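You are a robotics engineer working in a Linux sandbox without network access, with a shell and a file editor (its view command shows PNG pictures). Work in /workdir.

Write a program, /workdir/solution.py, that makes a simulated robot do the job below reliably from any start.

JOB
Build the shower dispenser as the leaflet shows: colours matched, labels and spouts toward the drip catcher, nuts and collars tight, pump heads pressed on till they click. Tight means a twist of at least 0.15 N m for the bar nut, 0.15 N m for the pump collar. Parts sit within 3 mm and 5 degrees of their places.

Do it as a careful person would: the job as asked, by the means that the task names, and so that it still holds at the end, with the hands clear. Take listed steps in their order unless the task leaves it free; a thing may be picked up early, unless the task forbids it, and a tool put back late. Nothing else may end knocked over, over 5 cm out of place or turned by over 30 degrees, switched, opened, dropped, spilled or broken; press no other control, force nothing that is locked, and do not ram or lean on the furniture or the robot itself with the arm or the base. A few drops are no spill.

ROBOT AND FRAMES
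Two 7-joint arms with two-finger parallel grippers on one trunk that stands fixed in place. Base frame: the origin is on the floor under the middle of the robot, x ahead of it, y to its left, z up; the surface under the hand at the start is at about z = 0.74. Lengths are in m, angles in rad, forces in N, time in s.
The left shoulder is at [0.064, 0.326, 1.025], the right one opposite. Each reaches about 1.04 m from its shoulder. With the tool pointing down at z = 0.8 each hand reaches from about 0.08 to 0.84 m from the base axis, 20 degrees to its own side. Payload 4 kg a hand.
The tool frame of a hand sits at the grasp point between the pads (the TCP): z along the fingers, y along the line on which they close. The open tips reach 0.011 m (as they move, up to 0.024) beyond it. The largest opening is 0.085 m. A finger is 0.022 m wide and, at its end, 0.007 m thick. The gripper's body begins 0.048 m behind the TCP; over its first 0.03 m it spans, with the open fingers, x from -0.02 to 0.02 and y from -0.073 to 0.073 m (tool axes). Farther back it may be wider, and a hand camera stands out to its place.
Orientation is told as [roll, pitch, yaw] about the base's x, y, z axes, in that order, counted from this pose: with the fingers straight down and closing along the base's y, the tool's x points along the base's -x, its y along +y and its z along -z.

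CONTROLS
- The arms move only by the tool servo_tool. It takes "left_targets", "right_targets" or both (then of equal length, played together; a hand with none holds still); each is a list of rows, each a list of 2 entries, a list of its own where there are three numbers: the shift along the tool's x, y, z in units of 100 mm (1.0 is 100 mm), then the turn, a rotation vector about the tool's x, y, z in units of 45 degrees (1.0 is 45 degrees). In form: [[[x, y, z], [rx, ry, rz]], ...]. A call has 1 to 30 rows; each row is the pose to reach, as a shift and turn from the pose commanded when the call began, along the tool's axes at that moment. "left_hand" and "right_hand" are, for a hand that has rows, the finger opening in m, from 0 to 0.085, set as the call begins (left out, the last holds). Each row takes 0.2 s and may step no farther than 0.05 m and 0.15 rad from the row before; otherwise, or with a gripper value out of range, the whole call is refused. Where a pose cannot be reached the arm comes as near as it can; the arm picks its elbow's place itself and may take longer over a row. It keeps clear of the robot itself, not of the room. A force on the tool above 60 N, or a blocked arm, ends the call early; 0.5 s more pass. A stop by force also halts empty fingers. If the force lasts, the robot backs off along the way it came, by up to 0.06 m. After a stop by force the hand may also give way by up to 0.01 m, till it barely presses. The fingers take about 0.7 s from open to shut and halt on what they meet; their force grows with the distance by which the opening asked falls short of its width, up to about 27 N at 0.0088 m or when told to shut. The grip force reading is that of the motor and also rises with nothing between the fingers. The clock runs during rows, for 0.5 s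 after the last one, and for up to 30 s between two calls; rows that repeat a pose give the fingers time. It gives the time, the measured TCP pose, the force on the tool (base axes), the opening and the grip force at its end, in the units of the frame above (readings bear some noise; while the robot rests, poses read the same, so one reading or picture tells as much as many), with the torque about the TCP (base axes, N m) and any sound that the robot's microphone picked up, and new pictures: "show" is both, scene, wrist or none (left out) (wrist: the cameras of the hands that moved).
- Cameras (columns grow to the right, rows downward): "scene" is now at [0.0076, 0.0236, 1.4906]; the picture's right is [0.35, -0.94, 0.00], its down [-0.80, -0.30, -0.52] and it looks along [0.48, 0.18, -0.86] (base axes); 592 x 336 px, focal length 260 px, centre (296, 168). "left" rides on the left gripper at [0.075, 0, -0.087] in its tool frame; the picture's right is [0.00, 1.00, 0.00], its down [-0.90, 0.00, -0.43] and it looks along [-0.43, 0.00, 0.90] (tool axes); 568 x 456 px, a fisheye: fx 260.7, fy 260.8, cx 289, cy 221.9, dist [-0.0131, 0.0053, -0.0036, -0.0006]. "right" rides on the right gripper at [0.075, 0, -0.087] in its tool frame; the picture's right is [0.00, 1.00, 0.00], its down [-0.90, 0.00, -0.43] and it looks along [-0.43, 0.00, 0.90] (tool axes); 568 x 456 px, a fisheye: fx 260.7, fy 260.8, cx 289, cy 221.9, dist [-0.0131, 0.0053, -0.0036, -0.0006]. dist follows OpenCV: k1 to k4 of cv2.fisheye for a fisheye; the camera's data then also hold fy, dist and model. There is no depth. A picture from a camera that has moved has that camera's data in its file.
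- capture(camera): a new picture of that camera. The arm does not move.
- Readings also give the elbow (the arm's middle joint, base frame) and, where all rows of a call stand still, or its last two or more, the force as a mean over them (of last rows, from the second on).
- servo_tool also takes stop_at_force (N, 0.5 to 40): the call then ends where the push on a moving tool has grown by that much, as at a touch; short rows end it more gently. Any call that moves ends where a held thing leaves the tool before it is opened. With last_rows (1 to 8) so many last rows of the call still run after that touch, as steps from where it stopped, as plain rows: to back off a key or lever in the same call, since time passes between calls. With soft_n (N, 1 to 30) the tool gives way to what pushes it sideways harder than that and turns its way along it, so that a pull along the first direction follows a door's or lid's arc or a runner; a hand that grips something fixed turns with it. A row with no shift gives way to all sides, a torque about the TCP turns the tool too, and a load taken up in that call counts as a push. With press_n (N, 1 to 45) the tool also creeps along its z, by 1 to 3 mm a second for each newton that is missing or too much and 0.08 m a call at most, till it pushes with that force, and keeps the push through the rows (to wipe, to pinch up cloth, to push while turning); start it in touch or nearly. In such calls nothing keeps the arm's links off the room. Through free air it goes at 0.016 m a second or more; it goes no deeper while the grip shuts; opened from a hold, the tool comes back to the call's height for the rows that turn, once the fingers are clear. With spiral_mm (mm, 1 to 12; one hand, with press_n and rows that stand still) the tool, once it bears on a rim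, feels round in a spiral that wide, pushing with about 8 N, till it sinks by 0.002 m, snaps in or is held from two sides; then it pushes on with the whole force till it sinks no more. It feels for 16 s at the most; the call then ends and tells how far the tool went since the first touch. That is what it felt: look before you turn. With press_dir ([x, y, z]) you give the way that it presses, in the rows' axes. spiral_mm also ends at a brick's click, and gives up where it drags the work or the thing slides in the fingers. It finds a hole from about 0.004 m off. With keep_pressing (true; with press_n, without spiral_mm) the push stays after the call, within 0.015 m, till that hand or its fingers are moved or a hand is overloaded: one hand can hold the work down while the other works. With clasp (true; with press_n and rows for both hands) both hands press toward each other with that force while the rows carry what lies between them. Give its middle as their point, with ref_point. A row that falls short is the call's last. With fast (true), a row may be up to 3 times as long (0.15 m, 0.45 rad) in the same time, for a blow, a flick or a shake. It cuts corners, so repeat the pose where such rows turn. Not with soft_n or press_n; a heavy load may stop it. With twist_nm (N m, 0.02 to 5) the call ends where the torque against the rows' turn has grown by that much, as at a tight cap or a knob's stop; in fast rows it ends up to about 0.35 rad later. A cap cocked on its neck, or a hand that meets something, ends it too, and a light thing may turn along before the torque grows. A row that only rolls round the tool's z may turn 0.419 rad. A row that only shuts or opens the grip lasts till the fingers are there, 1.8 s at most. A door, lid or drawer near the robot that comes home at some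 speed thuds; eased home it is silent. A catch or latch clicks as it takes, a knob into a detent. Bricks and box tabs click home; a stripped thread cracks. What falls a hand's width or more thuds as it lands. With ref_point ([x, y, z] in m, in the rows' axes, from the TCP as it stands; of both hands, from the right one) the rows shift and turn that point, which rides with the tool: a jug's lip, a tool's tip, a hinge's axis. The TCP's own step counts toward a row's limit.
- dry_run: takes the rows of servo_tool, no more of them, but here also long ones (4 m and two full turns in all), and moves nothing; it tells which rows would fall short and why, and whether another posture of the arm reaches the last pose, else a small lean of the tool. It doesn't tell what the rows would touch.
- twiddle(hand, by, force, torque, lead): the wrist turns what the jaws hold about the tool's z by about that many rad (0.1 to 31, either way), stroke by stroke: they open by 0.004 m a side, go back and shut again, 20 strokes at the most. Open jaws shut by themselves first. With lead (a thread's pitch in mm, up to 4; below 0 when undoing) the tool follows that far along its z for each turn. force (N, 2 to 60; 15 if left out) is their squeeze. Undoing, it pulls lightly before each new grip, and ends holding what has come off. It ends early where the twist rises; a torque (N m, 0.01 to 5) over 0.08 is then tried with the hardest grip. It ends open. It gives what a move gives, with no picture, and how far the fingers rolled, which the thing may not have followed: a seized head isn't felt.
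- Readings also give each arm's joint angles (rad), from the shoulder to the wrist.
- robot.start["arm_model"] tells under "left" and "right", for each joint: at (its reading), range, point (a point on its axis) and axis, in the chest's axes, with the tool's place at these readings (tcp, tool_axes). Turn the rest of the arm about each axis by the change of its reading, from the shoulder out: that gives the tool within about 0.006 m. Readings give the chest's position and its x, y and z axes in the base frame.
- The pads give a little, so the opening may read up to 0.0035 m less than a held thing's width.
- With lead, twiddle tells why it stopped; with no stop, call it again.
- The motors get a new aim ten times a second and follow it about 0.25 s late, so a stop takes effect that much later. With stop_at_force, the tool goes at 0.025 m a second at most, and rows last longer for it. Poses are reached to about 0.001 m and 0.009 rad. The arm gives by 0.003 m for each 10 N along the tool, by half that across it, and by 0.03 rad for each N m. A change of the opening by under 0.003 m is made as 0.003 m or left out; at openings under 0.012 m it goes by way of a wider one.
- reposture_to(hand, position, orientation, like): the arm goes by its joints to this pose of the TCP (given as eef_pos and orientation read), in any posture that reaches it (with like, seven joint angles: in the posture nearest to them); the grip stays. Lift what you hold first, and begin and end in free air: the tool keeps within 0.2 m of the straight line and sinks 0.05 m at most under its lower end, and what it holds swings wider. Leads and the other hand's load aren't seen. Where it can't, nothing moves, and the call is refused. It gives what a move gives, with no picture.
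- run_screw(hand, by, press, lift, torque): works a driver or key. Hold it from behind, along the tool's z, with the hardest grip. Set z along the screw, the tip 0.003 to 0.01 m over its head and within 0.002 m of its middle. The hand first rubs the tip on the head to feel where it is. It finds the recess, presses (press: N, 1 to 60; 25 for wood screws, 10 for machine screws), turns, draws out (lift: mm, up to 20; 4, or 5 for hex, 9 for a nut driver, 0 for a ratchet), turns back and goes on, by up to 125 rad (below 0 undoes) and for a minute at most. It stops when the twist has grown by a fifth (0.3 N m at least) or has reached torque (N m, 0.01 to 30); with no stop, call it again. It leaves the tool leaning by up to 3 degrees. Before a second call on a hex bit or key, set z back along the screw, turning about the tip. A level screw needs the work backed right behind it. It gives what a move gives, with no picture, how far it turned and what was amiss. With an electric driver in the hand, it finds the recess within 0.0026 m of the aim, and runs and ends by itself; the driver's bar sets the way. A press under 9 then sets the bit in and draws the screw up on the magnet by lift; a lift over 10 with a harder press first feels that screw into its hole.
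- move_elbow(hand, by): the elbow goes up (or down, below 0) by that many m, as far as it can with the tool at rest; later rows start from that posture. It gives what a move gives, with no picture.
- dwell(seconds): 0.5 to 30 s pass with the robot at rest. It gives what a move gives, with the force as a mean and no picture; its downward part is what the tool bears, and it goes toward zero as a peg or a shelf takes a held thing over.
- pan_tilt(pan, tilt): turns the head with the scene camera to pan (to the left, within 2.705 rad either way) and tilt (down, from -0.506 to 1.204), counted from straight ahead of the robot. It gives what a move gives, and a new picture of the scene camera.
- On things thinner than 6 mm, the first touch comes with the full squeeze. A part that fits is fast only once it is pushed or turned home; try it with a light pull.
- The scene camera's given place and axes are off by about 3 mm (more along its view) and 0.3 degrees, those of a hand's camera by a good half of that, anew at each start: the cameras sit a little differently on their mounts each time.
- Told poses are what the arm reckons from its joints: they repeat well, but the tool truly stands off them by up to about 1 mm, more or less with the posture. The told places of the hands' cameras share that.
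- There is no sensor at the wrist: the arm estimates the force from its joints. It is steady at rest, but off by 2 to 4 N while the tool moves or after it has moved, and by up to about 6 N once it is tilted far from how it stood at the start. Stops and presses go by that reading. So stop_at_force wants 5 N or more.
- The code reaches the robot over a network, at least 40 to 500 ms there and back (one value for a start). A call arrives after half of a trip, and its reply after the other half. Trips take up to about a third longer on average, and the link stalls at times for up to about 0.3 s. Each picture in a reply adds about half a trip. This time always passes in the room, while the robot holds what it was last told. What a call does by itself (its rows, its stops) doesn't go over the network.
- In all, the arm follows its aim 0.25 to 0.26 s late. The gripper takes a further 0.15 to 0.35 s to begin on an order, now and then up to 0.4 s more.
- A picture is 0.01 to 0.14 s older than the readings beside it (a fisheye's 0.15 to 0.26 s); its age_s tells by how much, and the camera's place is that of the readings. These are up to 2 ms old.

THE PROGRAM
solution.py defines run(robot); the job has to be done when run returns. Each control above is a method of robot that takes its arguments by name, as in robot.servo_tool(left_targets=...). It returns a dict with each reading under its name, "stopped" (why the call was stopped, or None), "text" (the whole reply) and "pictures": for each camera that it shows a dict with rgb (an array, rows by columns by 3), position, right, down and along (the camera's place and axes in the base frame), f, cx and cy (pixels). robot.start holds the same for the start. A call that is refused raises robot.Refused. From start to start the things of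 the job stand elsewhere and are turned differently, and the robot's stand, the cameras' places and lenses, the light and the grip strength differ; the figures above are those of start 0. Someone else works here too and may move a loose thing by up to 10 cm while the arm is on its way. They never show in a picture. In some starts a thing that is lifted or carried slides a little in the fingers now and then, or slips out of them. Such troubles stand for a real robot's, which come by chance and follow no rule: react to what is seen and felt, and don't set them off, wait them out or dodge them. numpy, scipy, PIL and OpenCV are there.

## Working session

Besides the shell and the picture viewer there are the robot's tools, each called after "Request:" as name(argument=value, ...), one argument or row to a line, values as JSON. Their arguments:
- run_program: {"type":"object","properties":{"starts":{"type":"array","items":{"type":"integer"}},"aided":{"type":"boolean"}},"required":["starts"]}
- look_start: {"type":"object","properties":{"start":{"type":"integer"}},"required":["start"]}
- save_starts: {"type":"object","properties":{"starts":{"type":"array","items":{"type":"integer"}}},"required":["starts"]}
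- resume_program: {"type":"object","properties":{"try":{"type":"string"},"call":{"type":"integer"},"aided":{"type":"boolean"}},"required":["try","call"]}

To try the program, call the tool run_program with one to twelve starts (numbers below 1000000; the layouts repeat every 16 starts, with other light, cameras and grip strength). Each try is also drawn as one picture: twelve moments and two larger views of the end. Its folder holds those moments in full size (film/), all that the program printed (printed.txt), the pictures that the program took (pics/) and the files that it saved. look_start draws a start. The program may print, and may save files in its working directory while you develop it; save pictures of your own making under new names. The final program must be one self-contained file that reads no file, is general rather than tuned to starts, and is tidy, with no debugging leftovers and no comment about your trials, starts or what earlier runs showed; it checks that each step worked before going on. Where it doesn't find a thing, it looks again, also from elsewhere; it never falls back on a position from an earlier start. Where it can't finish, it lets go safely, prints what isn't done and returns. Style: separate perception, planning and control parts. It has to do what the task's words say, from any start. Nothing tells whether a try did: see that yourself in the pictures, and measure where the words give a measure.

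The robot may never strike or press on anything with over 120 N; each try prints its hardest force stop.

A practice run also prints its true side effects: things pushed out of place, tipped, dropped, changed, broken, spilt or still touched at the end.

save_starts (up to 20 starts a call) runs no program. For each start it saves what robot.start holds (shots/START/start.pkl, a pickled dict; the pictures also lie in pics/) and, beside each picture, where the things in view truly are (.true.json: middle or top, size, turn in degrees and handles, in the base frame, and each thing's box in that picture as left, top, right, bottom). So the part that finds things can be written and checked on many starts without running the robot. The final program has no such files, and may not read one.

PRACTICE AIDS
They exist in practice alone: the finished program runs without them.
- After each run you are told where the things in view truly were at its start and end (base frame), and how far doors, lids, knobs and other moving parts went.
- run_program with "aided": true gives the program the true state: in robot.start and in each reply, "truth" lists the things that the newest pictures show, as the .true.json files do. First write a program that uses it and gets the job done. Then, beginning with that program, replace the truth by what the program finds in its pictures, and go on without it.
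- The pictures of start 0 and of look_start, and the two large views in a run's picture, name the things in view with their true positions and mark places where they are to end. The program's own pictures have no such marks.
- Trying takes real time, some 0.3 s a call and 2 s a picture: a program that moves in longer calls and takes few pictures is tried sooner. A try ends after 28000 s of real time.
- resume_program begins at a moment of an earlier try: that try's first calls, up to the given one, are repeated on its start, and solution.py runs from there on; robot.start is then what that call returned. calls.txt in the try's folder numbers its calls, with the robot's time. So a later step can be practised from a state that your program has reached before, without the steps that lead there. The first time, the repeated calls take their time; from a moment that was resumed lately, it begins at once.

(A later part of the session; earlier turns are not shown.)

```bash
cd /workdir && cat src/f_job*
```

```text
class Carrier:
    """Moves the left hand, and what it holds, among the known things."""

    TOUCH = 6.0     # the lightest touch that the arm feels reliably

    def __init__(self, arm, scene):
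        self.arm, self.scene, self.load = arm, scene, None

    def bulk(self):
        return bulk(self.arm.width, self.load)

    def move(self, goal=None, **options):
        stopped = self.arm.move(goal, **options)
        self.check_load()
        if stopped:
            raise (OutOfReach if stopped == FELL_SHORT else Setback)(stopped)

    def lower(self, goal, **options):
        """Feels its way to a goal; returns how far above it the hand was held up."""
        left = self.arm.lower(goal, self.TOUCH, **options)
        self.check_load()
        return left

    def check_load(self):
        if self.load and (self.arm.width < 0.004 or LOST_HOLD in (self.arm.reply["stopped"] or "")):
            thing, home, here, self.load = self.load.thing, self.load.home, self.arm.hand.position, None
            if thing.kind is CORES and home is not None and spacing(here, home[:3, 3]) < 0.03:
                thing.pose = home       # it may have slid back into the rack
            else:
                thing.pose, thing.fallen, thing.strayed = upright(at_height(here, TRAY)), True, True
            raise Setback(f"the {thing.kind.name} slipped out of the fingers")

    def travel(self, goal, **options):
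        """Goes up, over and down to a goal."""
        if goal is None:
            raise OutOfReach("the place is out of reach")
        here = self.arm.commanded
        points = np.vstack([self.bulk(), bulk(options.get("opening", self.arm.width))])
        cruise = self.scene.planner().relief.cruise_height(points, here, goal)
        if here.position[2] < cruise - 0.003:
            self.move(here.at_height(cruise))
        if goal.position[2] >= cruise - 0.003:
            return self.move(goal, **options)
        self.move(goal.at_height(cruise), opening=options.pop("opening", None))
        if self.lower(goal) > 0.002:
            raise Setback("something is in the hand's way")
        if options:
            self.move(**options)

    def rise(self):
        self.move(self.arm.commanded.at_height(max(self.arm.hand.position[2], 1.05)))

    def untangle(self):
        """Puts the arm right if it has swung over into another posture."""
        if self.arm.tangled():
            self.rise()
            self.arm.unwind()

    def take(self, grasp):
        """Comes down round a thing from just over it, and grips it."""
        load, hand = grasp.load, hand_of(grasp.pose, self.arm.commanded.yaw)
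        thing, rough = load.thing, load.thing.fallen or load.makeshift
        self.move(hand.at_height(self.arm.commanded.position[2]))
        if self.lower(hand) > (0.004 if rough else 0.002):
            raise Setback(f"the fingers were held up beside the {thing.kind.name}")
        self.move(opening=0.0, hold=4)
        if abs(self.arm.width - load.span) > (0.3 * load.span if rough else 0.003):
            self.move(opening=grasp.opening, hold=4)
            raise Setback(f"the fingers missed the {thing.kind.name}")
        in_tool = between_pads(load.in_tool, inverse(self.arm.hand.pose) @ thing.pose)
        home = None if rough or thing.kind is HEADS else thing.pose     # not back on a peg
        self.load, thing.pose = load._replace(in_tool=in_tool, home=home), None

    def insert(self, goal):
        """Lowers the load onto a seat, feeling round where it is held up."""
        kind, floor = self.load.thing.kind, goal.position[2] - 0.002
        self.arm.clicked = False
        if self.lower(goal.at_height(floor), step=0.0025) - 0.002 > kind.caught:
            self.arm.feel_round(8, 2.5)
            self.check_load()
            if self.lower(self.arm.commanded.at_height(floor), step=0.0025) - 0.002 > kind.caught:
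                raise Setback(f"the {kind.name} doesn't go onto its seat")

    def press_home(self, height):
        """Pushes the load down to its click by aiming ever deeper; the arm's give sets the force."""
        for depth in (0.0015, 0.004, 0.0065):
            self.move(self.arm.commanded.at_height(height - depth), step=0.001, hold=1)
            if self.arm.clicked:
                return self.move(self.arm.commanded.at_height(height))
        raise Setback(f"the {self.load.thing.kind.name} doesn't click")

    def let_go(self, pose):
        """Opens the fingers; the load is expected to settle at the pose."""
        load, self.load = self.load, None
        load.thing.pose = pose
        self.move(opening=min(max(load.span, self.arm.width) + LEAVING, WIDEST), hold=4)

    def put_down(self, pose):
        hand = self.scene.reach.hand(pose @ inverse(self.load.in_tool))
        self.travel(hand.raised(0.025))
        self.lower(hand.raised(-0.008))
        self.let_go(pose)

    def set_aside(self):
        """Puts the load down in the open, as near upright as its grip allows."""
        thing = self.load.thing
        cost, pose = self.scene.planner().landing(self.load, self.scene.places())
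        if np.isinf(cost):
            raise Setback(f"there is no room to set the {thing.kind.name} down")
        thing.fallen = True
        self.put_down(pose)

    def put_back(self):
        """Puts the load down, so that it can be taken afresh."""
        if self.load.home is None:
            self.set_aside()
        else:
            self.put_down(self.load.home)


# =============================================================================
# Looking: which pictures to take, and what they mean for the scene
# =============================================================================

class Scout:
    """Takes pictures and keeps the scene up to date."""

    def __init__(self, carrier):
        self.carrier, self.arm, self.scene = carrier, carrier.arm, carrier.scene
        self.reach, self.stand = self.scene.reach, self.scene.stand
        self.mount = np.zeros(6)

    def look(self, hand, near=False, **options):
        """The view from a pose; a near one is reached in a straight line."""
        (self.carrier.move if near else self.carrier.travel)(hand, hold=2, show="wrist", **options)
        pose, load = self.arm.hand.pose, self.carrier.load
        held = load and (load.thing.shape, pose @ load.in_tool)
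        return View(self.arm.reply["pictures"]["left"], self.mount, pose, self.arm.width, held)

    def take_stock(self, views, low, high, things):
        """Confirms the things where they were, or else finds them in the area."""
        for thing in things:
            found = thing.pose is not None and sighted(views, thing, thing.pose, 0.005)
            thing.pose = settled(views, thing, found.pose) if found and found.score > FOUND else None
        plan = Plan(views, low, high)
        for thing in things:
            if thing.pose is None:
                found = discover(plan, thing, self.scene.known())
                thing.pose = settled(views, thing, found.pose) if found else None

    def survey(self, things):
        """Looks over the whole table for those of the things that aren't found, and
        again from elsewhere if need be. Returns the last views."""
        views = []
        for shift in ((0, 0), (0, 0.10), (0.05, -0.06)):
            missing = [thing for thing in things if thing.pose is None]
            if missing:
                views = [self.look(hand) for hand in survey_hands(shift) if self.reach.allows(hand)]
                self.take_stock(views, *TABLE_AREA, missing)
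        for thing in things:
            if thing.pose is None:
                raise Impasse(f"the {thing.kind.name} isn't to be seen")
        return views

    def views_over(self, places, floor):
        """Views with the camera over those of the places that the arm gets to, the TCP
        no lower than the floor."""
        planner, points, views = self.scene.planner(), self.carrier.bulk(), []
        for place in places:
            with suppress(OutOfReach):
                views.append(self.look(planner.overlook(place, points, floor)))
        return views

    def find_again(self, thing):
        """Looks for a thing round its last place, upright or fallen, then everywhere."""
        last = thing.pose
        if last is not None and not thing.fallen:
            centre, span = thing.position, 0.13 + thing.shape.radius
            views = self.views_over(places_round(self.reach, centre, 0.07), 0.99)
            self.take_stock(views, centre - span, centre + span, [thing])
        elif thing.fallen and not thing.strayed and self.examine(thing):
            return
        if last is not None and thing.kind.rescue and (thing.fallen or thing.pose is None):
            centre, bounds = carry(last, thing.shape.middle)[:2], self.scene.bounds()
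            thing.strayed = True
            if self.find_fallen(thing, np.clip([centre - 0.19, centre + 0.19], *bounds)):
                return
            thing.pose, thing.fallen, thing.hunts = None, False, thing.hunts + 1
            if thing.hunts > 3:
                raise Impasse(f"the {thing.kind.name} is lost")
            if self.find_fallen(thing, bounds):
                return
            thing.pose, thing.fallen = None, False
        try:
            self.survey([thing])
        except Impasse:
            thing.pose = last
            raise
        if thing.strayed:
            self.examine(thing)

    def search(self, thing, views, area, floors, knots, guesses=()):
        """The fits of a fallen part among the known things, the best first."""
        planner, rescue = self.scene.planner(but=thing), thing.kind.rescue

        def possible(pose):
            return (carry(pose, rescue.solid.middle)[0] < self.reach.back
                    and planner.relief.could_bear(thing.shape, pose))

        for view in views:
            view.ignore(planner.things, planner.relief)
        guesses = [*guesses, *fallen_guesses(views, rescue, area, floors, planner.relief, knots)]
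        return discover_fallen(views, thing, guesses, possible)

    def find_fallen(self, thing, area):
        """Searches an area for a part that may lie any way up. Returns whether it was found."""
        rescue, thing.pose = thing.kind.rescue, None
        floors = [TRAY + 0.003, *(TABLE + perch for perch in rescue.perches)]
        views, margin = self.views_over(places_over(*area), 0.99), rescue.solid.radius / 2
        for found in self.search(thing, views, area + [[-margin], [margin]], floors, 2 + len(views) // 3)[:3]:
            thing.pose = found.pose
            if self.examine(thing):
                return True
        return False

    def examine(self, thing):
        """Looks closely at how a fallen part lies. Returns whether it is there."""
        size, middle = thing.kind.rescue.solid.radius, thing.middle
        foot = carry(thing.pose, thing.shape.hull)[:, 2].min()
        places = [middle, *places_round(self.reach, middle, 0.06 + 0.2 * size)]
        views = self.views_over(places, middle[2] + 0.04 + size)
        nearby = [frame((x, y, 0)) @ thing.pose for x, y in product((0, -0.006, 0.006), repeat=2)]
        fits = self.search(thing, views, (middle - 0.03 - size, middle + 0.03 + size), [foot], 2, nearby)
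        if not fits or (thing.strayed and fits[0].score < SEEN + 0.03):
            return False
        thing.pose, thing.fallen = true_lie(views, thing, fits[0], self.scene.planner(but=thing).relief)
        thing.strayed = False
        return True

    def find_trays(self, views):
        """Finds the trays under the bar and the rack. The leaflet stands behind them."""
        bar = next(thing for thing in self.scene.loose if thing.kind is BARS)
        for tray, content in zip(self.scene.trays, (bar, self.scene.rack)):
            found = discover(Plan(views, content.position - 0.3, content.position + 0.3), tray, [])
            tray.pose = found and settled(views, tray, found.pose)
        self.reach.back = 0.03 + max(carry(thing.pose, thing.shape.hull)[:, 0].max()
                                     for thing in self.scene.planner().things)

    def calibrate(self):
        """Measures the camera's mount on the stand's dots. Returns their colours."""
        high, low = calibration_hands(self.reach, self.stand.pose)
        views = [self.look(hand) for hand in high]
        found = None
        if views and sighted(views[-1:], self.stand, self.stand.pose, 0.008):
            self.carrier.travel(low[0])
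            views += [self.look(hand, near=True) for hand in low]
            found = calibrate(views, self.stand.pose)
        if not found:
            self.find_again(self.stand)
            raise Setback("the stand's dots aren't clear")
        self.mount, self.stand.pose = found
        colours = [colour_at(views, self.stand.pose @ frame((x, 0, 0)), 0.010, 0.012) for x in POCKETS]
        if set(colours) != set(COLOURS):
            raise Setback("the colours of the stand's dots aren't clear")
        return colours

    def find_everything(self):
        """Finds the stand, calibrates on it, and then finds the parts. Returns the
        colours of the stand's dots."""
        views = self.survey([self.stand])
        colours = persist(self.calibrate)
        for view in views:
            view.remount(self.mount)
        parts = [self.scene.rack, *self.scene.loose]
        self.take_stock(views, *TABLE_AREA, parts)
        self.survey(parts)
        self.find_trays(views)
        self.scene.unpack_rack()
        return colours

    def spot(self, thing):
        """Brings a loose thing's pose up to date, wherever it now is. Returns a fresh
        view of it from above, unless it lies fallen."""
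        for _ in range(3):
            if thing.pose is not None and not thing.fallen:
                aside = 0.04 * heading(self.reach.middle_yaw(thing.position) + TURN / 4)
                point = thing.position + aside * (thing.kind is CORES)
                opening = thing.kind.span + TAKING
                view = self.look(self.scene.planner().overlook(point, bulk(opening)), opening=opening)
                found = sighted([view], thing, thing.pose, 0.006)
                if found:
                    thing.pose = frame(at_height(found.pose[:3, 3], thing.position[2]), found.pose[:3, :3])
                    return view
            self.find_again(thing)
            if thing.fallen:
                return None
        raise Setback(f"the {thing.kind.name} can't be made out")

    def find_label(self, flask):
        """Turns the flask's frame so that the label is its front."""
        faces = [flask.pose @ upright((0, 0, 0), k * TURN / 4) for k in range(4)]
        for pose in sorted(faces, key=lambda pose: -pose[:3, 1] @ (flask.position - self.arm.shoulder)):
            hand = self.scene.planner().overlook(carry(pose, (0, -0.11, 0)), self.carrier.bulk(),
                                                 yaw=yaw_of(pose) + TURN / 4)
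            if hand and has_label(self.look(hand), pose):
                flask.pose = pose
                return
        raise Setback("no label shows on the flask")

    def close_in(self, grasp, first_view):
        """Brings the open fingers just over a thing and refines its pose from there."""
        thing = grasp.load.thing
        hand = peek(self.reach.hand(grasp.pose), thing)
        views = [first_view, self.look(hand, opening=grasp.opening)]
        found = sighted(views[1:], thing, thing.pose, 0.003) and sighted(views, thing, thing.pose, 0.003)
        if found:
            thing.pose = settled(views, thing, found.pose)
        elif not grasp.blind and thing.kind is not CORES:   # a shaded core melts into its rack
            raise Setback(f"the {thing.kind.name} isn't where it was")

    def look_at_seat(self, step, hover):
        """Two views of a seat, the second from the pose that hover() gives; the
        stand's pose is brought up to date. Returns the views."""
        for _ in range(3):
            aside = 0.06 * hover().pose[:3, 1] * (step.kind is BARS)
            point = self.scene.start(step)[:3, 3] + aside
            views = [self.look(self.scene.planner().vantage(hover(), point, self.carrier.bulk()))]
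            if self.follow_stand(views):
                views.append(self.look(hover()))
                if self.follow_stand(views[1:]) and self.follow_stand(views):
                    return views
            self.find_again(self.stand)
        raise Setback("the stand can't be made out")

    def follow_stand(self, views):
        """Refines the stand's pose; it counts as pushed only where that fits clearly better."""
        firm, pushed = (fit(views, self.stand.shape, self.stand.pose, sliding(STAND, reach))
                        for reach in (0.0005, 0.006))
        found = pushed if pushed.score > firm.score + 0.05 else firm
        if found.score > FOUND:
            self.stand.pose = found.pose
        return found.score > FOUND

    def true_start(self, step, views):
        """Where the step's part is to be set, centred on what guides it there."""
        start, edges = self.scene.start(step), self.stand.shape.edges
        if step.kind.guide is None:
            return start
        near = np.hypot(edges[:, 0] - step.seat[0], edges[:, 1] - step.seat[1]) < 0.0175
        guide = self.stand.shape.showing(edges[near & (edges[:, 2] > step.kind.guide)])
        found = fit(views, guide, self.stand.pose, sliding(guide, 0.002)[:2])
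        return found.pose @ inverse(self.stand.pose) @ start if found.score > SEEN else start

    def check_grip(self, view):
        """Measures how the load lies in the fingers, and returns whether that showed.
        A catcher shows too little of it."""
        load = self.carrier.load
        if load.thing.kind is not CATCHERS:
            found = grip_seen(view, load.thing.kind, view.hand_pose @ load.in_tool)
            if found.score > SEEN:
                self.carrier.load = load._replace(in_tool=inverse(view.hand_pose) @ found.pose)
                return True
        return False

    def inspect(self, thing):
        """Measures a part that the hand has just left on the stand. Returns whether
        it was seen there."""
        here, planner, points = self.arm.commanded, self.scene.planner(), self.carrier.bulk()
        above = here.at_height(planner.relief.cruise_height(points, here, here) + 0.01)
        views = [self.look(above, near=True)]
        aside = -0.06 * self.stand.pose[:3, 1] * thing.kind.long
        for turn in (0, TURN / 4, -TURN / 4):
            hand = planner.overlook(thing.position + aside, points, yaw=here.yaw + turn)
            views += [self.look(hand)] if hand else []
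            self.follow_stand(views[-2:])
            found = seated(views[-2:], thing.kind, thing.pose)
            thing.fallen = thing.strayed = not found
            if found:
                thing.pose = found.pose
                return True
        return False


# =============================================================================
# The job
# =============================================================================

def persist(action, *arguments, tries=5):
    for left in reversed(range(tries)):
        try:
            return action(*arguments)
        except Setback as setback:
            if not left or isinstance(setback, Impasse):
                raise
            print(f"Trying again: {setback}.")


class Builder:
    """Carries out the leaflet's steps."""

    TIGHTENING = 0.22   # N m

    def __init__(self, robot):
        self.robot, self.arm = robot, Arm(robot, "left")
        self.scene = Scene(Reach(self.arm.shoulder))
        self.carrier = Carrier(self.arm, self.scene)
        self.scout = Scout(self.carrier)
        self.steps = leaflet(COLOURS)
        self.begin_step()

    def begin_step(self):
        self.part = None    # the part that has been taken for the step
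        self.on_seat = False
        self.shunned = []   # the grasps that have failed
        self.fumbles = 0    # how often it hasn't gone onto its seat with this grip

    def build(self):
        right = Arm(self.robot, "right")
        right.move(right.hand.at_height(max(right.hand.position[2], 1.15)))
        right.move(right.hand.at((0.25, -0.58, 1.15)))
        self.carrier.untangle()
        self.steps = leaflet(self.scout.find_everything())
        while self.steps:
            persist(self.install, self.steps[0], tries=14)
            self.scene.fitted(self.part, self.steps.pop(0))
            self.begin_step()

    def install(self, step):
        """Takes a step on from wherever it stands."""
        load = self.carrier.load
        if load and (self.fumbles >= 2 or load.thing is not self.part):
            self.carrier.put_back()
        if not (self.on_seat or self.carrier.load):
            part = self.part or self.choose(step)
            self.pick(part, self.scene.start(step))
            self.begin_step()
            self.part = part
        if not self.on_seat:
            self.place(step)
        if step.kind.lead:
            self.screw(step)

    def choose(self, step):
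        """Of the parts that would do for a step, the one that is easiest to take."""
        def cost(thing):
            return np.inf if thing.pose is None else self.grasp(thing, self.scene.start(step)).cost

        options = [thing for thing in self.scene.loose
                   if thing.kind is step.kind and thing.colour == step.colour]
        return min(options, key=cost) if len(options) > 1 else options[0]

    def grasp(self, thing, seat=None):
        return self.scene.planner(but=thing).grasp(thing, seat, self.scene.places(but=thing), self.shunned)

    def pick(self, thing, seat=None):
        """Takes a thing up for a seat, or for setting it aside."""
        self.carrier.untangle()
        view = self.scout.spot(thing)
        if len(self.shunned) > 1 and not thing.fallen and thing.kind is not CORES:
            self.scout.examine(thing)   # it may not be standing as it seems from above
        if thing.kind is FLASKS and seat is not None and not thing.fallen:
            self.scout.find_label(thing)
        grasp = self.grasp(thing, seat)
        if not grasp.load:
            if seat is not None:
                self.make_room(thing)
            raise Setback(f"there was no room to grasp the {thing.kind.name}")
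        self.shunned.append(grasp.pose)
        if thing.fallen or grasp.load.makeshift:
            self.carrier.travel(self.scene.reach.hand(grasp.pose).raised(0.03), opening=grasp.opening)
        else:
            self.scout.close_in(grasp, view)
        self.shunned.append(grasp.pose)     # twice, if it is the fingers that fail
        self.carrier.take(grasp)

    def make_room(self, thing):
        """Sets aside the nearest neighbour of a thing that can be taken."""
        gaps = {other: self.scene.gap(thing.middle, other)
                for other in self.scene.known(but=thing) if other in self.scene.loose}
        for other in sorted(gaps, key=gaps.get):
            if gaps[other] < 0.09 and self.grasp(other).load:
                self.pick(other)
                return self.carrier.set_aside()

    def place(self, step):
        """Sets the load on its seat, lets go, and checks how it sits."""
        kind, carrier, scene = step.kind, self.carrier, self.scene
        self.fumbles += 1
        cost, pose = scene.planner().seating(carrier.load, scene.start(step))
        if np.isinf(cost):
            carrier.set_aside()
            raise Setback(f"the {kind.name} was set down for a better grip")
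        way_round = inverse(scene.start(step)) @ pose

        def hand_for(start):
            return scene.reach.hand(start @ way_round @ inverse(carrier.load.in_tool))

        def hover():
            return hand_for(scene.start(step)).raised(kind.entry - kind.drive + 0.025)

        views = self.scout.look_at_seat(step, hover)
        if not self.scout.check_grip(views[-1]) and kind is HEADS:
            raise Setback("the way that the spout points isn't clear")
        start = self.scout.true_start(step, views)
        goal = hand_for(start)
        carrier.move(goal.raised(kind.entry - kind.drive + 0.005))
        carrier.insert(goal)
        if kind is HEADS:   # it would tip off its stem if it were let go before the click
            carrier.press_home(goal.position[2] - kind.drive)
            carrier.let_go(scene.seat(step))
        else:
            carrier.let_go(start)
            if not (self.scout.inspect(self.part) and scene.sits(self.part, step, kind.drive)):
                raise Setback(f"the {kind.name} doesn't sit right")
        self.on_seat = True

    def screw(self, step):
        """Runs a nut or collar down its thread till it is tight."""
        kind, part = step.kind, self.part
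        centre = at_height(part.position, self.scene.start(step)[2, 3])
        hand = Hand(centre + grip(kind, 0, 0)[:3, 3], self.scene.reach.middle_yaw(centre))
        self.carrier.travel(hand, opening=kind.span + TAKING)
        thread = TURN * kind.drive / kind.lead
        rolled, tight = self.arm.screw(thread + 5 * TURN, kind.lead, self.TIGHTENING)
        part.pose = frame(centre - UP * kind.drive)
        seen = self.scout.inspect(part)
        if not tight or (rolled < 0.8 * thread and not (seen and self.scene.sits(part, step))):
            self.carrier.travel(hand.raised(part.position[2] - centre[2]))
            self.arm.screw(-rolled - TURN, -kind.lead, self.TIGHTENING)
            self.on_seat, part.pose = False, frame(centre)
            self.carrier.move(opening=kind.span + LEAVING, hold=4)
            raise Setback(f"the {kind.name} doesn't run down tight")

    def withdraw(self):
        """Puts down what the hand still holds and takes it clear."""
        for action in ([self.carrier.put_back] if self.carrier.load else []) + [self.carrier.rise]:
            try:
                action()
            except (Setback, self.robot.Refused) as trouble:
                print(f"While withdrawing: {trouble}.")


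def run(robot):
    builder = Builder(robot)
    try:
        builder.build()
    except Exception as trouble:
        print(f"Stopped: {trouble}. Not done: {', '.join(map(str, builder.steps))}.")
    builder.withdraw()
```

```bash
cd /workdir && cat src/a_geometry.py src/b_kit.py
```

```text
"""Builds the shower dispenser with the left arm, guided by its hand camera.

Sections: geometry, the kit, perception, planning, control, the job.
Lengths are in m, angles in rad, forces in N; poses are 4 x 4 matrices.
"""
from contextlib import suppress
from dataclasses import dataclass
from functools import cached_property, lru_cache
from itertools import product
from typing import NamedTuple

import cv2
import numpy as np
from scipy.fft import fft2, ifft2
from scipy.optimize import least_squares
from scipy.spatial.transform import Rotation

# =============================================================================
# Geometry
# =============================================================================

UP = np.array([0.0, 0.0, 1.0])
FINGERS_DOWN = np.diag([-1.0, 1.0, -1.0])
TURN = 2 * np.pi


def wrap(angle, period=TURN):
    return (angle + period / 2) % period - period / 2


def heading(yaw):
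    return np.array([np.cos(yaw), np.sin(yaw), 0.0])


def bearing(vector):
    return np.arctan2(vector[1], vector[0])


def turned(rotation_vector):
    return Rotation.from_rotvec(rotation_vector).as_matrix()


def turn_of(matrix):
    return Rotation.from_matrix(matrix).as_rotvec()


def frame(position=(0, 0, 0), axes=np.eye(3)):
    pose = np.eye(4)
    pose[:3, :3], pose[:3, 3] = axes, position
    return pose


def upright(position, yaw=0.0):
    return frame(position, turned(UP * yaw))


def inverse(pose):
    return np.linalg.inv(pose)


def carry(pose, points):
    """Points given in a frame, expressed in the frame's parent."""
    return np.asarray(points) @ pose[:3, :3].T + pose[:3, 3]


def nudged(pose, twist):
    """The pose shifted by twist[:3] and turned about its origin by twist[3:]."""
    return frame(pose[:3, 3] + twist[:3], turned(twist[3:]) @ pose[:3, :3])


def yaw_of(pose):
    return bearing(pose[:3, 0])


def tilt_of(pose):
    return np.arccos(np.clip(pose[2, 2], -1, 1))


def at_height(point, z):
    return np.array([point[0], point[1], z])


def spacing(a, b):
    """Horizontal distance between two points."""
    return np.hypot(a[0] - b[0], a[1] - b[1])


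class Hand(NamedTuple):
    """A pose of the tool. Yaw is counted on through whole turns; a positive
    pitch leans the wrist away from the camera's side, about the closing axis."""
    position: np.ndarray
    yaw: float
    pitch: float = 0.0
    roll: float = 0.0

    @property
    def pose(self):
        axes = Rotation.from_euler("xyz", [self.roll, self.pitch, self.yaw]).as_matrix()
        return frame(self.position, axes @ FINGERS_DOWN)

    def at(self, position):
        return self._replace(position=np.asarray(position, float))

    def raised(self, by):
        return self.at(self.position + UP * by)

    def at_height(self, z):
        return self.at(at_height(self.position, z))


def hand_of(pose, yaw_near):
    roll, pitch, yaw = Rotation.from_matrix(pose[:3, :3] @ FINGERS_DOWN).as_euler("xyz")
    return Hand(pose[:3, 3], yaw_near + wrap(yaw - yaw_near), pitch, roll)


class Block(NamedTuple):
    """An upright prism with a rounded rectangle for its outline."""
    length: float
    width: float
    bottom: float
    top: float
    corner: float = 0.0
    x: float = 0.0
    y: float = 0.0
    holes: tuple = ()       # (offset along x, radius) of round holes through it
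    sharp: bool = True      # whether its edges show well in a picture

    def shifted(self, by):
        return self._replace(x=self.x + by[0], y=self.y + by[1],
                             bottom=self.bottom + by[2], top=self.top + by[2])

    def margin(self, points):
        """How far outside the outline the points lie, seen from above."""
        x, y = points[..., 0] - self.x, points[..., 1] - self.y
        a = np.abs(x) - self.length / 2 + self.corner
        b = np.abs(y) - self.width / 2 + self.corner
        side = (np.hypot(np.maximum(a, 0), np.maximum(b, 0))
                + np.minimum(np.maximum(a, b), 0) - self.corner)
        for offset, radius in self.holes:
            side = np.maximum(side, radius - np.hypot(x - offset, y))
        return side

    def skin(self, pitch=0.006):
        """Points spread over the block's surface."""
        sizes = np.array([self.length, self.width, self.top - self.bottom])
        axes = [np.linspace(-size / 2, size / 2, 2 + int(size / pitch)) for size in sizes]
        grid = np.stack(np.meshgrid(*axes), -1).reshape(-1, 3)
        points = grid + (self.x, self.y, (self.bottom + self.top) / 2)
        margin = self.margin(points)
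        outer = (margin > -pitch) | np.isclose(np.abs(grid[:, 2]), sizes[2] / 2)
        return np.vstack([points[outer & (margin < 0.001)], self.corners()])

    def corners(self):
        """Points whose hull is the block, with round corners as polygons."""
        angles = (np.arange(16) + 0.5) * TURN / 16
        c, s = np.cos(angles), np.sin(angles)
        x = self.x + np.sign(c) * (self.length / 2 - self.corner) + c * self.corner
        y = self.y + np.sign(s) * (self.width / 2 - self.corner) + s * self.corner
        return np.unique([(a, b, z) for a, b in zip(x, y) for z in (self.bottom, self.top)], axis=0)

    def rim(self):
        """Edge samples round the top face and its holes."""
        a, b = self.length / 2 - self.corner, self.width / 2 - self.corner
        wall, pieces = self.top - self.bottom, []
        for k, (sx, sy) in enumerate(((1, 1), (-1, 1), (-1, -1), (1, -1))):
            centre = np.array([self.x + sx * a, self.y + sy * b, self.top])
            start = centre + self.corner * heading((k + 1) * TURN / 4)
            side = 2 * (b if k % 2 else a) * heading((k + 2) * TURN / 4)
            pieces += [arc(centre, self.corner, wall, k * TURN / 4, TURN / 4),
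                       segment(start, start + side, wall)]
        for offset, radius in self.holes:
            hole = arc([self.x + offset, self.y, self.top], radius, wall)
            hole[:, OUTWARD] *= -1
            pieces.append(hole)
        return np.vstack(pieces)


def disc(radius, bottom, top, bore=0.0, **more):
    return Block(2 * radius, 2 * radius, bottom, top, radius,
                 holes=((0.0, bore),) if bore else (), **more)


# An edge sample is a row: its point, the edge's direction, the direction away
# from the material, the height of the wall under it, the length it stands for.
POINT, ALONG, OUTWARD, WALL, SHARE = slice(0, 3), slice(3, 6), slice(6, 9), 9, 10


def arc(centre, radius, wall, start=0.0, sweep=TURN):
    count = int(np.ceil(radius * sweep / 0.0015))
    angles = start + (np.arange(count) + 0.5) * sweep / max(count, 1)
    rows = [[*(centre + radius * heading(a)), *heading(a + TURN / 4), *heading(a),
             wall, radius * sweep / count] for a in angles]
    return np.reshape(rows, (-1, 11))


def circles(z, *radii):
    return [arc([0, 0, z], radius, 0) for radius in radii]


def segment(start, end, wall):
    """A straight edge with the material on its left."""
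    run = np.subtract(end, start)
    length = np.linalg.norm(run)
    count = int(np.ceil(length / (0.002 if length < 0.06 else 0.004) - 1e-6))
    rows = [[*(start + run * (k + 0.5) / count), *run / length,
             *heading(bearing(run) - TURN / 4), wall, length / count] for k in range(count)]
    return np.reshape(rows, (-1, 11))


def flanks(x, y, bottom, top):
    """The two upright edges of an outline seen from the side of +x."""
    return np.vstack([segment([x, side * y, bottom], [x, side * y, top], 0) for side in (-1, 1)])


class Shape:
    """A rigid body: blocks for its bulk, edge samples for its look."""

    def __init__(self, blocks, edges=(), period=TURN):
        self.blocks = list(blocks)
        self.period = period    # the turn after which it looks the same; 0 if round
        self.top = max(block.top for block in self.blocks)
        self.hull = np.vstack([block.corners() for block in self.blocks])
        self.middle = (self.hull.min(axis=0) + self.hull.max(axis=0)) / 2
        self.radius = np.hypot(*self.hull[:, :2].T).max()
        self.drawn = list(edges)
        self.edges = np.vstack([np.zeros((0, 11)), *self.drawn,
                                *(block.rim() for block in self.blocks if block.sharp)])
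        self.edge_length = self.edges[:, SHARE].sum()

    def with_parts(self, parts):
        """This shape together with others, given as (shape, offset)."""
        blocks, edges = list(self.blocks), list(self.drawn)
        for shape, offset in parts:
            blocks += [block.shifted(offset) for block in shape.blocks]
            edges += [rows + np.r_[offset, np.zeros(8)] for rows in shape.drawn]
        return Shape(blocks, edges, self.period)

    def showing(self, *edges):
        """The same bulk with other edge samples."""
        return Shape([block._replace(sharp=False) for block in self.blocks], edges, self.period)

    @cached_property
    def skin(self):
        return np.vstack([block.skin() for block in self.blocks])

    @cached_property
    def outlined(self):
        """The same shape with every edge counted, also the faint ones."""
        return Shape([block._replace(sharp=True) for block in self.blocks], self.drawn)

    def look(self, eye, close=False):
        """The edge samples that an eye above can see, and how clearly each shows.
        Seen close up, the feet of the walls show well too."""
        edges, sight = self.edges, eye - self.edges[:, POINT]
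        feet = edges - np.outer(edges[:, WALL], np.r_[UP, np.zeros(8)])
        walled = np.sum(sight * edges[:, OUTWARD], axis=1) > 0
        normals = np.cross(sight, edges[:, ALONG])
        subtended = (walled * edges[:, WALL] * np.abs(normals[:, 2])
                     / np.linalg.norm(normals, axis=1) / np.linalg.norm(sight, axis=1))
        weights = np.r_[np.where(subtended > 0.002, 0.4, 1.0),
                        (subtended > 0.011) * (1.0 if close else 0.3 * (edges[:, WALL] < 0.02))]
        edges, shown = np.vstack([edges, feet]), weights > 0
        shown[shown] = self.shows(edges[shown, POINT], eye)
        return edges[shown], weights[shown]

    def shows(self, points, eye):
        """Which points of its surface the shape leaves in sight of an eye above."""
        rays = (eye - points) / np.maximum(eye[2] - points[:, 2:], 0.001)
        shown = np.ones(len(points), bool)
        for block in self.blocks:
            low = np.maximum(block.bottom - points[:, 2], 0.0005)
            high = block.top - points[:, 2]
            under = np.flatnonzero(shown & (high > low))
            rises = np.linspace(low[under], high[under], 2 + int((block.top - block.bottom) / 0.008))
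            on_the_way = points[under] + rises[..., None] * rays[under]
            shown[under] = block.margin(on_the_way).min(axis=0) > -0.0002
        return shown


def basin(length, width, depth, corner, wall=0.003):
    """An open box."""
    blocks = [Block(length, width, 0, wall, corner, sharp=False)]
    for side in (-0.5, 0.5):
        blocks += [Block(wall, width - corner, 0, depth, x=side * (length - wall), sharp=False),
                   Block(length - corner, wall, 0, depth, y=side * (width - wall), sharp=False)]
    return Shape(blocks, [Block(length, width, 0, depth, corner).rim()],
                 TURN / 4 if length == width else np.pi)


class Solid:
    """How a body looks from any side: the outline of its convex lumps, each the
    hull of some blocks, the rims on the faces that look up and down, and those
    that show only from straight below. A wall that hangs under a rim, told by a
    height below 0, shows only where it faces the eye."""

    def __init__(self, lumps, upper=(), lower=(), period=TURN, sunken=()):
        self.lumps = [np.vstack([block.corners() for block in lump]) for lump in lumps]
        self.rims = [(side, steep, rim) for side, steep, rims
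                     in ((1, 0.2, upper), (-1, 0.2, lower), (-1, 0.8, sunken)) for rim in rims]
        self.period, self.hull = period, np.vstack(self.lumps)
        self.middle = (self.hull.min(axis=0) + self.hull.max(axis=0)) / 2
        self.radius = np.linalg.norm(self.hull - self.middle, axis=1).max()
        self.edge_length = 4 * self.radius

    def look(self, eye, close=False):
        """The edge samples that an eye can see, and how clearly each shows."""
        axes = np.linalg.svd([self.middle - eye])[2]

        def flat(points):
            depth, *across = axes @ (points - eye).T
            return (across / depth).T

        def covered(points, lumps):
            inside = np.zeros(len(points), bool)
            for corners in (flat(outlines[k]) for k in lumps):
                sides, rays = np.roll(corners, -1, axis=0) - corners, flat(points)[:, None] - corners
                inside |= np.all(sides[:, 0] * rays[..., 1] > sides[:, 1] * rays[..., 0], axis=1)
            return inside

        outlines = [lump[cv2.convexHull(flat(lump).astype(np.float32), returnPoints=False)[:, 0]]
                    for lump in self.lumps]
        every, pieces = range(len(outlines)), []
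        for k, outline in enumerate(outlines):
            edges = polygon(outline)
            pieces.append((edges[~covered(edges[:, POINT], set(every) - {k})], 1.0))
        for side, steep, rim in self.rims:
            sight = (eye - rim[0, POINT]) / np.linalg.norm(eye - self.middle)
            if side * sight[2] > steep:
                nearer = [k for k in every if np.min(side * (self.lumps[k][:, 2] - rim[0, 2])) > -1e-4]
                facing = (rim[:, WALL] >= 0) | (rim[:, OUTWARD] @ sight > 0.15)
                pieces.append((rim[facing & ~covered(rim[:, POINT], nearer)], 0.7))
        return (np.vstack([edges for edges, _ in pieces]),
                np.concatenate([np.full(len(edges), weight) for edges, weight in pieces]))


def polygon(corners):
    """Edge samples all round a polygon in space."""
    runs = np.roll(corners, -1, axis=0) - corners
    lengths = np.linalg.norm(runs, axis=1)
    ends, count = np.cumsum(lengths), int(np.clip(lengths.sum() / 0.002, 8, 150))
    marks = (np.arange(count) + 0.5) * ends[-1] / count
    side = np.searchsorted(ends, marks)
    rows = np.zeros((count, 11))
    rows[:, ALONG], rows[:, SHARE] = runs[side] / lengths[side, None], ends[-1] / count
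    rows[:, POINT] = corners[side] + rows[:, ALONG] * (marks - (ends - lengths)[side])[:, None]
    return rows


# =============================================================================
# The kit. Each shape has its origin at the middle of its foot, its length
# along x and its front (label, spout, the stand's catcher side) toward -y.
# =============================================================================

TABLE = 0.740
TRAY = TABLE + 0.004
POCKETS = (-0.072, 0.0, 0.072)
POSTS = (-0.122, 0.122)
RACK_HOLES = tuple((x, 0, 0.004) for x in (-0.070, 0.0, 0.070))

WIDE_TRAY = basin(0.299, 0.279, 0.009, 0.008)
SQUARE_TRAY = basin(0.278, 0.278, 0.009, 0.008)
STAND = Shape([Block(0.2735, 0.1255, 0, 0.0105, 0.004, y=-0.027),
               Block(0.204, 0.060, 0.012, 0.025, sharp=False,
                     holes=tuple((x, 0.026) for x in POCKETS)),
               *(disc(0.006, 0.012, 0.109, x=x, sharp=False) for x in POSTS),
               *(disc(0.003, 0.109, 0.129, x=x) for x in POSTS)],
              [arc([x, 0, 0.0123], 0.016, 0) for x in POCKETS])
DOTS = STAND.showing(*STAND.drawn)
RACK = Shape([Block(0.210, 0.032, 0.099, 0.103),
              *(Block(0.006, 0.032, 0, 0.099, x=x, sharp=False) for x in (-0.102, 0.102))],
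             period=np.pi)
PEG_ROW = Shape([disc(0.0035, 0, 0.010, x=x, y=0.064, sharp=False)     # in the rack's frame
                 for x in (-0.0675, -0.0025, 0.0625)])
CATCHER = basin(0.200, 0.034, 0.018, 0.005)
FLASK = Shape([Block(0.050, 0.050, 0, 0.089, 0.008),
               Block(0.040, 0.040, 0.089, 0.096, 0.008, sharp=False),
               disc(0.012, 0.096, 0.128, 0.0094)], period=TURN / 4)
BAR = Shape([Block(0.2675, 0.044, 0, 0.008, 0.001,
                   holes=(*((x, 0.0142) for x in POCKETS), *((x, 0.0037) for x in POSTS)))],
            period=np.pi)
NUT = Shape([disc(0.007, 0, 0.003, sharp=False), disc(0.0121, 0.003, 0.013, 0.0035)], period=0)
RING = Shape([disc(0.0185, 0, 0.008, 0.0135)], period=0)
CORE = Shape([disc(0.0027, 0, 0.077, sharp=False), disc(0.008, 0.077, 0.100, sharp=False),
              disc(0.0125, 0.100, 0.1018), disc(0.0063, 0.1018, 0.1168),
              disc(0.003, 0.1168, 0.129)], period=0)
COLLAR = Shape([disc(0.0166, 0, 0.018, 0.0074, sharp=False)],
               [arc([0, 0, 0.018], 0.0166, 0.018), arc([0, 0, 0.018], 0.0074, 0)], period=0)
HEAD = Shape([disc(0.006, 0, 0.0125, sharp=False), disc(0.0114, 0.0125, 0.021, sharp=False),
              disc(0.0121, 0.021, 0.023), Block(0.008, 0.042, 0.014, 0.0195, y=-0.031, sharp=False)],
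             [arc([0, 0, 0], 0.006, 0), arc([0, 0, 0.0125], 0.0114, 0),
              segment([-0.0058, -0.0125, 0.0205], [-0.0039, -0.0520, 0.0200], 0.006),
              segment([-0.0039, -0.0520, 0.0200], [0.0039, -0.0520, 0.0200], 0.006),
              segment([0.0039, -0.0520, 0.0200], [0.0058, -0.0125, 0.0205], 0.006)])

# How parts look to the camera of the hand that holds them, from the side of +x.
HELD_FLASK = FLASK.showing(Block(0.050, 0.050, 0, 0, 0.008).rim(), flanks(0.0203, 0.0243, 0.006, 0.08),
                           disc(0.012, 0.128, 0.128, 0.0094).rim(), flanks(0.002, 0.012, 0.108, 0.126),
                           *(arc([-0.017, y, 0.090], 0.008, 0, start, TURN / 4)
                             for y, start in ((0.017, TURN / 4), (-0.017, TURN / 2))))
HELD_CORE = CORE.showing(CORE.edges, flanks(0, 0.0027, 0, 0.077), arc([0, 0, 0], 0.0027, 0),
                         flanks(0.001, 0.008, 0.079, 0.100), arc([0, 0, 0.077], 0.008, 0))

FULL_RACK = RACK.with_parts([(CORE, hole) for hole in RACK_HOLES])
COLOURS = ("orange", "green", "blue")       # in the order of their strongest channel

ACROSS, ANY_YAW = (0, np.pi), tuple(np.arange(24) * TURN / 24)
BESIDE_SPOUT = tuple(side * TURN / 4 + skew for side in (1, -1) for skew in (0, 0.6, -0.6))
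ALL_ROUND = tuple(heading(yaw) for yaw in ANY_YAW)
ENDS, SIDES = ALL_ROUND[::12], ALL_ROUND[6::12]


def any_way(period):
    """Tilts and spins that cover all the ways in which a part may lie."""
    return tuple((tilt, spin) for tilt in np.linspace(0, np.pi, 9)
                 for spin in np.linspace(0, period, 1 + int(period * np.sin(tilt) / 0.45), False))


class Rescue(NamedTuple):
    """How a part that has fallen is found, held and set down; all in its own frame."""
    solid: Solid
    lies: tuple                                 # the tilts and spins at which it may lie
    waists: tuple                               # the points over which the pads may close
    closings: tuple = ALL_ROUND                 # the lines on which they may close
    landings: tuple = (UP, *ALL_ROUND, -UP)     # what may point up when it is set down
    two_faced: bool = False                     # whether it is the same upside down
    perches: tuple = (0.117,)                   # the heights on the stand at which it may lie

    @property
    def small(self):
        return self.solid.radius < 0.04


CATCHER_RESCUE = Rescue(
    Solid([CATCHER.blocks], [CATCHER.edges, Block(0.193, 0.027, 0, 0.018, 0.003).rim()],
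          [Block(0.200, 0.034, 0, 0, 0.005).rim()], np.pi),
    any_way(np.pi), tuple((x, 0, 0.009) for x in (0, -0.04, 0.04, -0.08, 0.08)),
    (*SIDES, UP, -UP), (UP, *ENDS, -UP), perches=())
FLASK_RESCUE = Rescue(
    Solid([[Block(0.050, 0.050, 0.005, 0.089, 0.008), Block(0.042, 0.042, 0, 0.096, 0.006)],
           FLASK.blocks[2:]], circles(0.128, 0.012, 0.0094), period=TURN / 4),
    any_way(TURN / 4), ((0, 0, 0.068), (0, 0, 0.080), (0, 0, 0.045)),
    landings=(UP, *ALL_ROUND), perches=(0.025,))
BAR_RESCUE = Rescue(
    Solid([BAR.blocks], [BAR.edges], [BAR.blocks[0]._replace(top=0).rim()], np.pi),
    any_way(np.pi), tuple((x, 0, 0.005) for x in (0, -0.036, 0.036, -0.07, 0.07, -0.1, 0.1)),
    SIDES, (UP,), two_faced=True, perches=(0.115, 0.138))
NUT_RESCUE = Rescue(
    Solid([[block] for block in NUT.blocks], circles(0.013, 0.0121, 0.0035),
          [*circles(0.003, 0.0121), *circles(0, 0.0035), arc([0, 0, 0.003], 0.007, -0.003)], 0),
    any_way(0), ((0, 0, 0.008), (0, 0, 0.013)))
RING_RESCUE = Rescue(
    Solid([RING.blocks], circles(0.008, 0.0185, 0.0135), circles(0, 0.0185, 0.0135), 0),
    any_way(0)[:5], ((0, 0, 0.005),), landings=(UP, *ALL_ROUND), two_faced=True)
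CORE_RESCUE = Rescue(
    Solid([[disc(0.0027, 0, 0.067)], [disc(0.0027, 0.067, 0.068), CORE.blocks[1]],
           *([block] for block in CORE.blocks[2:])], circles(0.1018, 0.0125), circles(0.1, 0.0125), 0),
    tuple((tilt, 0) for tilt in (0, 0.4, 0.8, 1.1, 1.3, 1.47, 1.65, 1.85, 2.1)),
    ((0, 0, 0.120),), landings=ALL_ROUND)
COLLAR_RESCUE = Rescue(
    Solid([COLLAR.blocks], circles(0.018, 0.0166, 0.0074),
          circles(0, 0.0166, 0.014), 0, sunken=circles(0.016, 0.0074)),
    any_way(0), ((0, 0, 0.009), (0, 0, 0.016)))
HEAD_RESCUE = Rescue(
    Solid([HEAD.blocks[:1], [disc(0.0119, 0.0125, 0.024)],
           [Block(0.0116, 0.001, 0.013, 0.0225, y=-0.010), Block(0.0078, 0.001, 0.0142, 0.019, y=-0.052)]],
          circles(0.024, 0.0119), circles(0.0125, 0.0119) + circles(0, 0.006, 0.003)),
    ((0.3, 0), (0, 0), (np.pi, 0), *product((0.8, TURN / 4, 2.35), (1.41, -1.41))),
    ((0, 0, 0.017),), (*ENDS, *SIDES, UP, -UP), (UP, heading(0.16), heading(np.pi - 0.16), -UP))


@dataclass(eq=False)
class Kind:
    """How things of one kind are found and, if they are parts, held and fitted."""
    name: str
    shape: Shape
    rests: tuple            # the poses in which it may lie, but for its place and yaw
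    rescue: Rescue = None
    span: float = 0.0       # its width between the pads
    tips: float = 0.0       # the height over its foot down to which the fingers go
    grips: tuple = ANY_YAW  # the yaws of the hand, relative to it, that suit it
    seatings: int = 24      # how many ways round it fits its seat
    entry: float = 0.0      # the height over its seat at which it may first touch
    caught: float = 0.0     # from this height over its seat, it drops in by itself
    guide: float = None     # over this height, the stand's edges at the seat guide it
    drive: float = 0.0      # the last stretch, by which it is screwed or pressed on
    lead: float = 0.0       # its thread's pitch
    paint: tuple = None     # the radius and height at which its colour shows
    stations: tuple = (0,)  # where along its length it may be held
    dip: float = 0.0        # how much lower than its tip a leaning finger's corner may go
    held: Shape = None      # its look in the hand, where that differs
    play: float = 0.003     # how far it may tilt as the pads close on it
    spins: tuple = (0,)     # by how much they may roll it round

    @property
    def long(self):
        return self.shape.period == np.pi


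def resting(*heights, tilt=0.0):
    return tuple(frame((0, 0, z), turned([tilt, 0, 0])) for z in heights)


CATCHERS = Kind("drip catcher", CATCHER, resting(TRAY), CATCHER_RESCUE, span=0.034, tips=0.009,
                grips=ACROSS, seatings=2, entry=0.008, caught=0.0025,
                stations=(0, -0.021, 0.021, -0.042, 0.042))
FLASKS = Kind("flask", FLASK, resting(TRAY), FLASK_RESCUE, span=0.050, tips=0.071, grips=ANY_YAW[::6],
              seatings=1, entry=0.013, caught=0.008, guide=0.0, paint=(0.019, 0.092), held=HELD_FLASK)
BARS = Kind("bar", BAR, resting(TRAY + 0.012, TRAY), BAR_RESCUE, span=0.044, tips=0.0007,
            grips=ACROSS, seatings=2, entry=0.031, caught=0.012, stations=(0, -0.036, 0.036))
NUTS = Kind("nut", NUT, resting(TRAY), NUT_RESCUE, span=0.024, tips=0.0015,
            entry=0.012, caught=0.003, guide=0.11, drive=0.006, lead=0.001)
RINGS = Kind("ring", RING, resting(TRAY), RING_RESCUE, span=0.037, tips=0.0012,
             entry=0.023, caught=0.012, guide=0.13, paint=(0.016, 0.008))
CORES = Kind("pump core", CORE, resting(TRAY + 0.004), CORE_RESCUE, span=0.013, tips=0.104,
             entry=0.100, caught=0.015, guide=0.13, held=HELD_CORE)
COLLARS = Kind("collar", COLLAR, resting(TRAY), COLLAR_RESCUE, span=0.033, tips=0.0035,
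               entry=0.042, caught=0.005, guide=0.13, drive=0.006, lead=0.002)
HEADS = Kind("pump head", HEAD, resting(TRAY, tilt=0.05) + resting(TRAY + 0.002, tilt=0.3), HEAD_RESCUE,
             span=0.0246, tips=0.0105, grips=BESIDE_SPOUT, seatings=1,
             entry=0.012, caught=0.003, guide=0.15, drive=0.006, dip=0.0075,
             play=0.04, spins=(0, 0.08, -0.08, 0.16, -0.16))
STANDS = Kind("stand", STAND, resting(TABLE))
RACKS = Kind("rack of pump cores", FULL_RACK, resting(TRAY))
PEGS = Kind("pegs of the pump heads", PEG_ROW, resting(TRAY))
SQUARE_TRAYS = Kind("tray under the bar", SQUARE_TRAY, resting(TABLE))
WIDE_TRAYS = Kind("tray under the rack", WIDE_TRAY, resting(TABLE))


@dataclass(eq=False)
class Thing:
    """One thing on the table, and where it was last seen."""
    kind: Kind
    colour: str = None
    pose: np.ndarray = None
    shape: Shape = None
    fallen: bool = False    # whether it may lie any way up
    strayed: bool = False   # whether it may also be far from its pose
    hunts: int = 0          # how often the whole table has been searched for it

    def __post_init__(self):
        self.shape = self.shape or self.kind.shape

    @property
    def position(self):
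        return self.pose[:3, 3]

    @property
    def middle(self):
        return carry(self.pose, self.shape.middle)


class Step(NamedTuple):
    kind: Kind
    seat: tuple             # where its foot ends, in the stand's frame
    colour: str = None

    def __str__(self):
        return f"{self.colour or ''} {self.kind.name}".strip()


def leaflet(dot_colours):
    """The leaflet's steps in their order, given the colours of the stand's dots."""
    columns = list(zip(POCKETS, dot_colours))
    return [Step(CATCHERS, (0, -0.0633, 0.012)),
            *(Step(FLASKS, (x, 0, 0.012), colour) for x, colour in columns),
            Step(BARS, (0, 0, 0.109)),
            *(Step(NUTS, (x, 0, 0.117)) for x in POSTS),
            *(Step(RINGS, (x, 0, 0.117), colour) for x, colour in columns),
            *(Step(CORES, (x, 0, 0.040)) for x in POCKETS),
            *(Step(COLLARS, (x, 0, 0.127)) for x in POCKETS),
            *(Step(HEADS, (x, 0, 0.157)) for x in POCKETS)]


CAMERA = np.array([0.075, 0.0, -0.087])     # in the tool frame


def tip_reach(opening):
    """How far the fingertips stand beyond the TCP; the fingers swing on links."""
    link = 0.05715
    return 0.011 + np.sqrt(link ** 2 - (opening / 2 - 0.0056) ** 2) - 0.766 * link


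def hand_blocks(opening):
    """The gripper and its camera, in the tool frame."""
    tip, half, knuckle = tip_reach(opening), opening / 2, 0.069 - (0.085 - opening) ** 2
    blocks = [Block(0.016, 0.070, -0.055, -0.048), Block(0.040, 0.070, -0.100, -0.055),
              disc(0.040, -0.300, -0.098),
              Block(0.022, 0.040, -0.120, -0.080, x=-0.048),
              Block(0.060, 0.028, -0.125, -0.080, x=0.068),
              Block(0.050, 0.094, -0.170, -0.130, x=0.055)]
    for side in (-1, 1):
        blocks += [Block(0.022, 0.008, tip - 0.038, tip, y=side * (half + 0.004)),
                   Block(0.039, 0.031, tip - 0.062, tip - 0.038, y=side * (half + 0.0155))]
        for outer, back in zip(np.linspace(half + 0.031, knuckle, 4)[1:], (0.053, 0.067, 0.082)):
            blocks.append(Block(0.027, 0.030, -0.092, tip - back, y=side * (outer - 0.015)))
    return blocks
```

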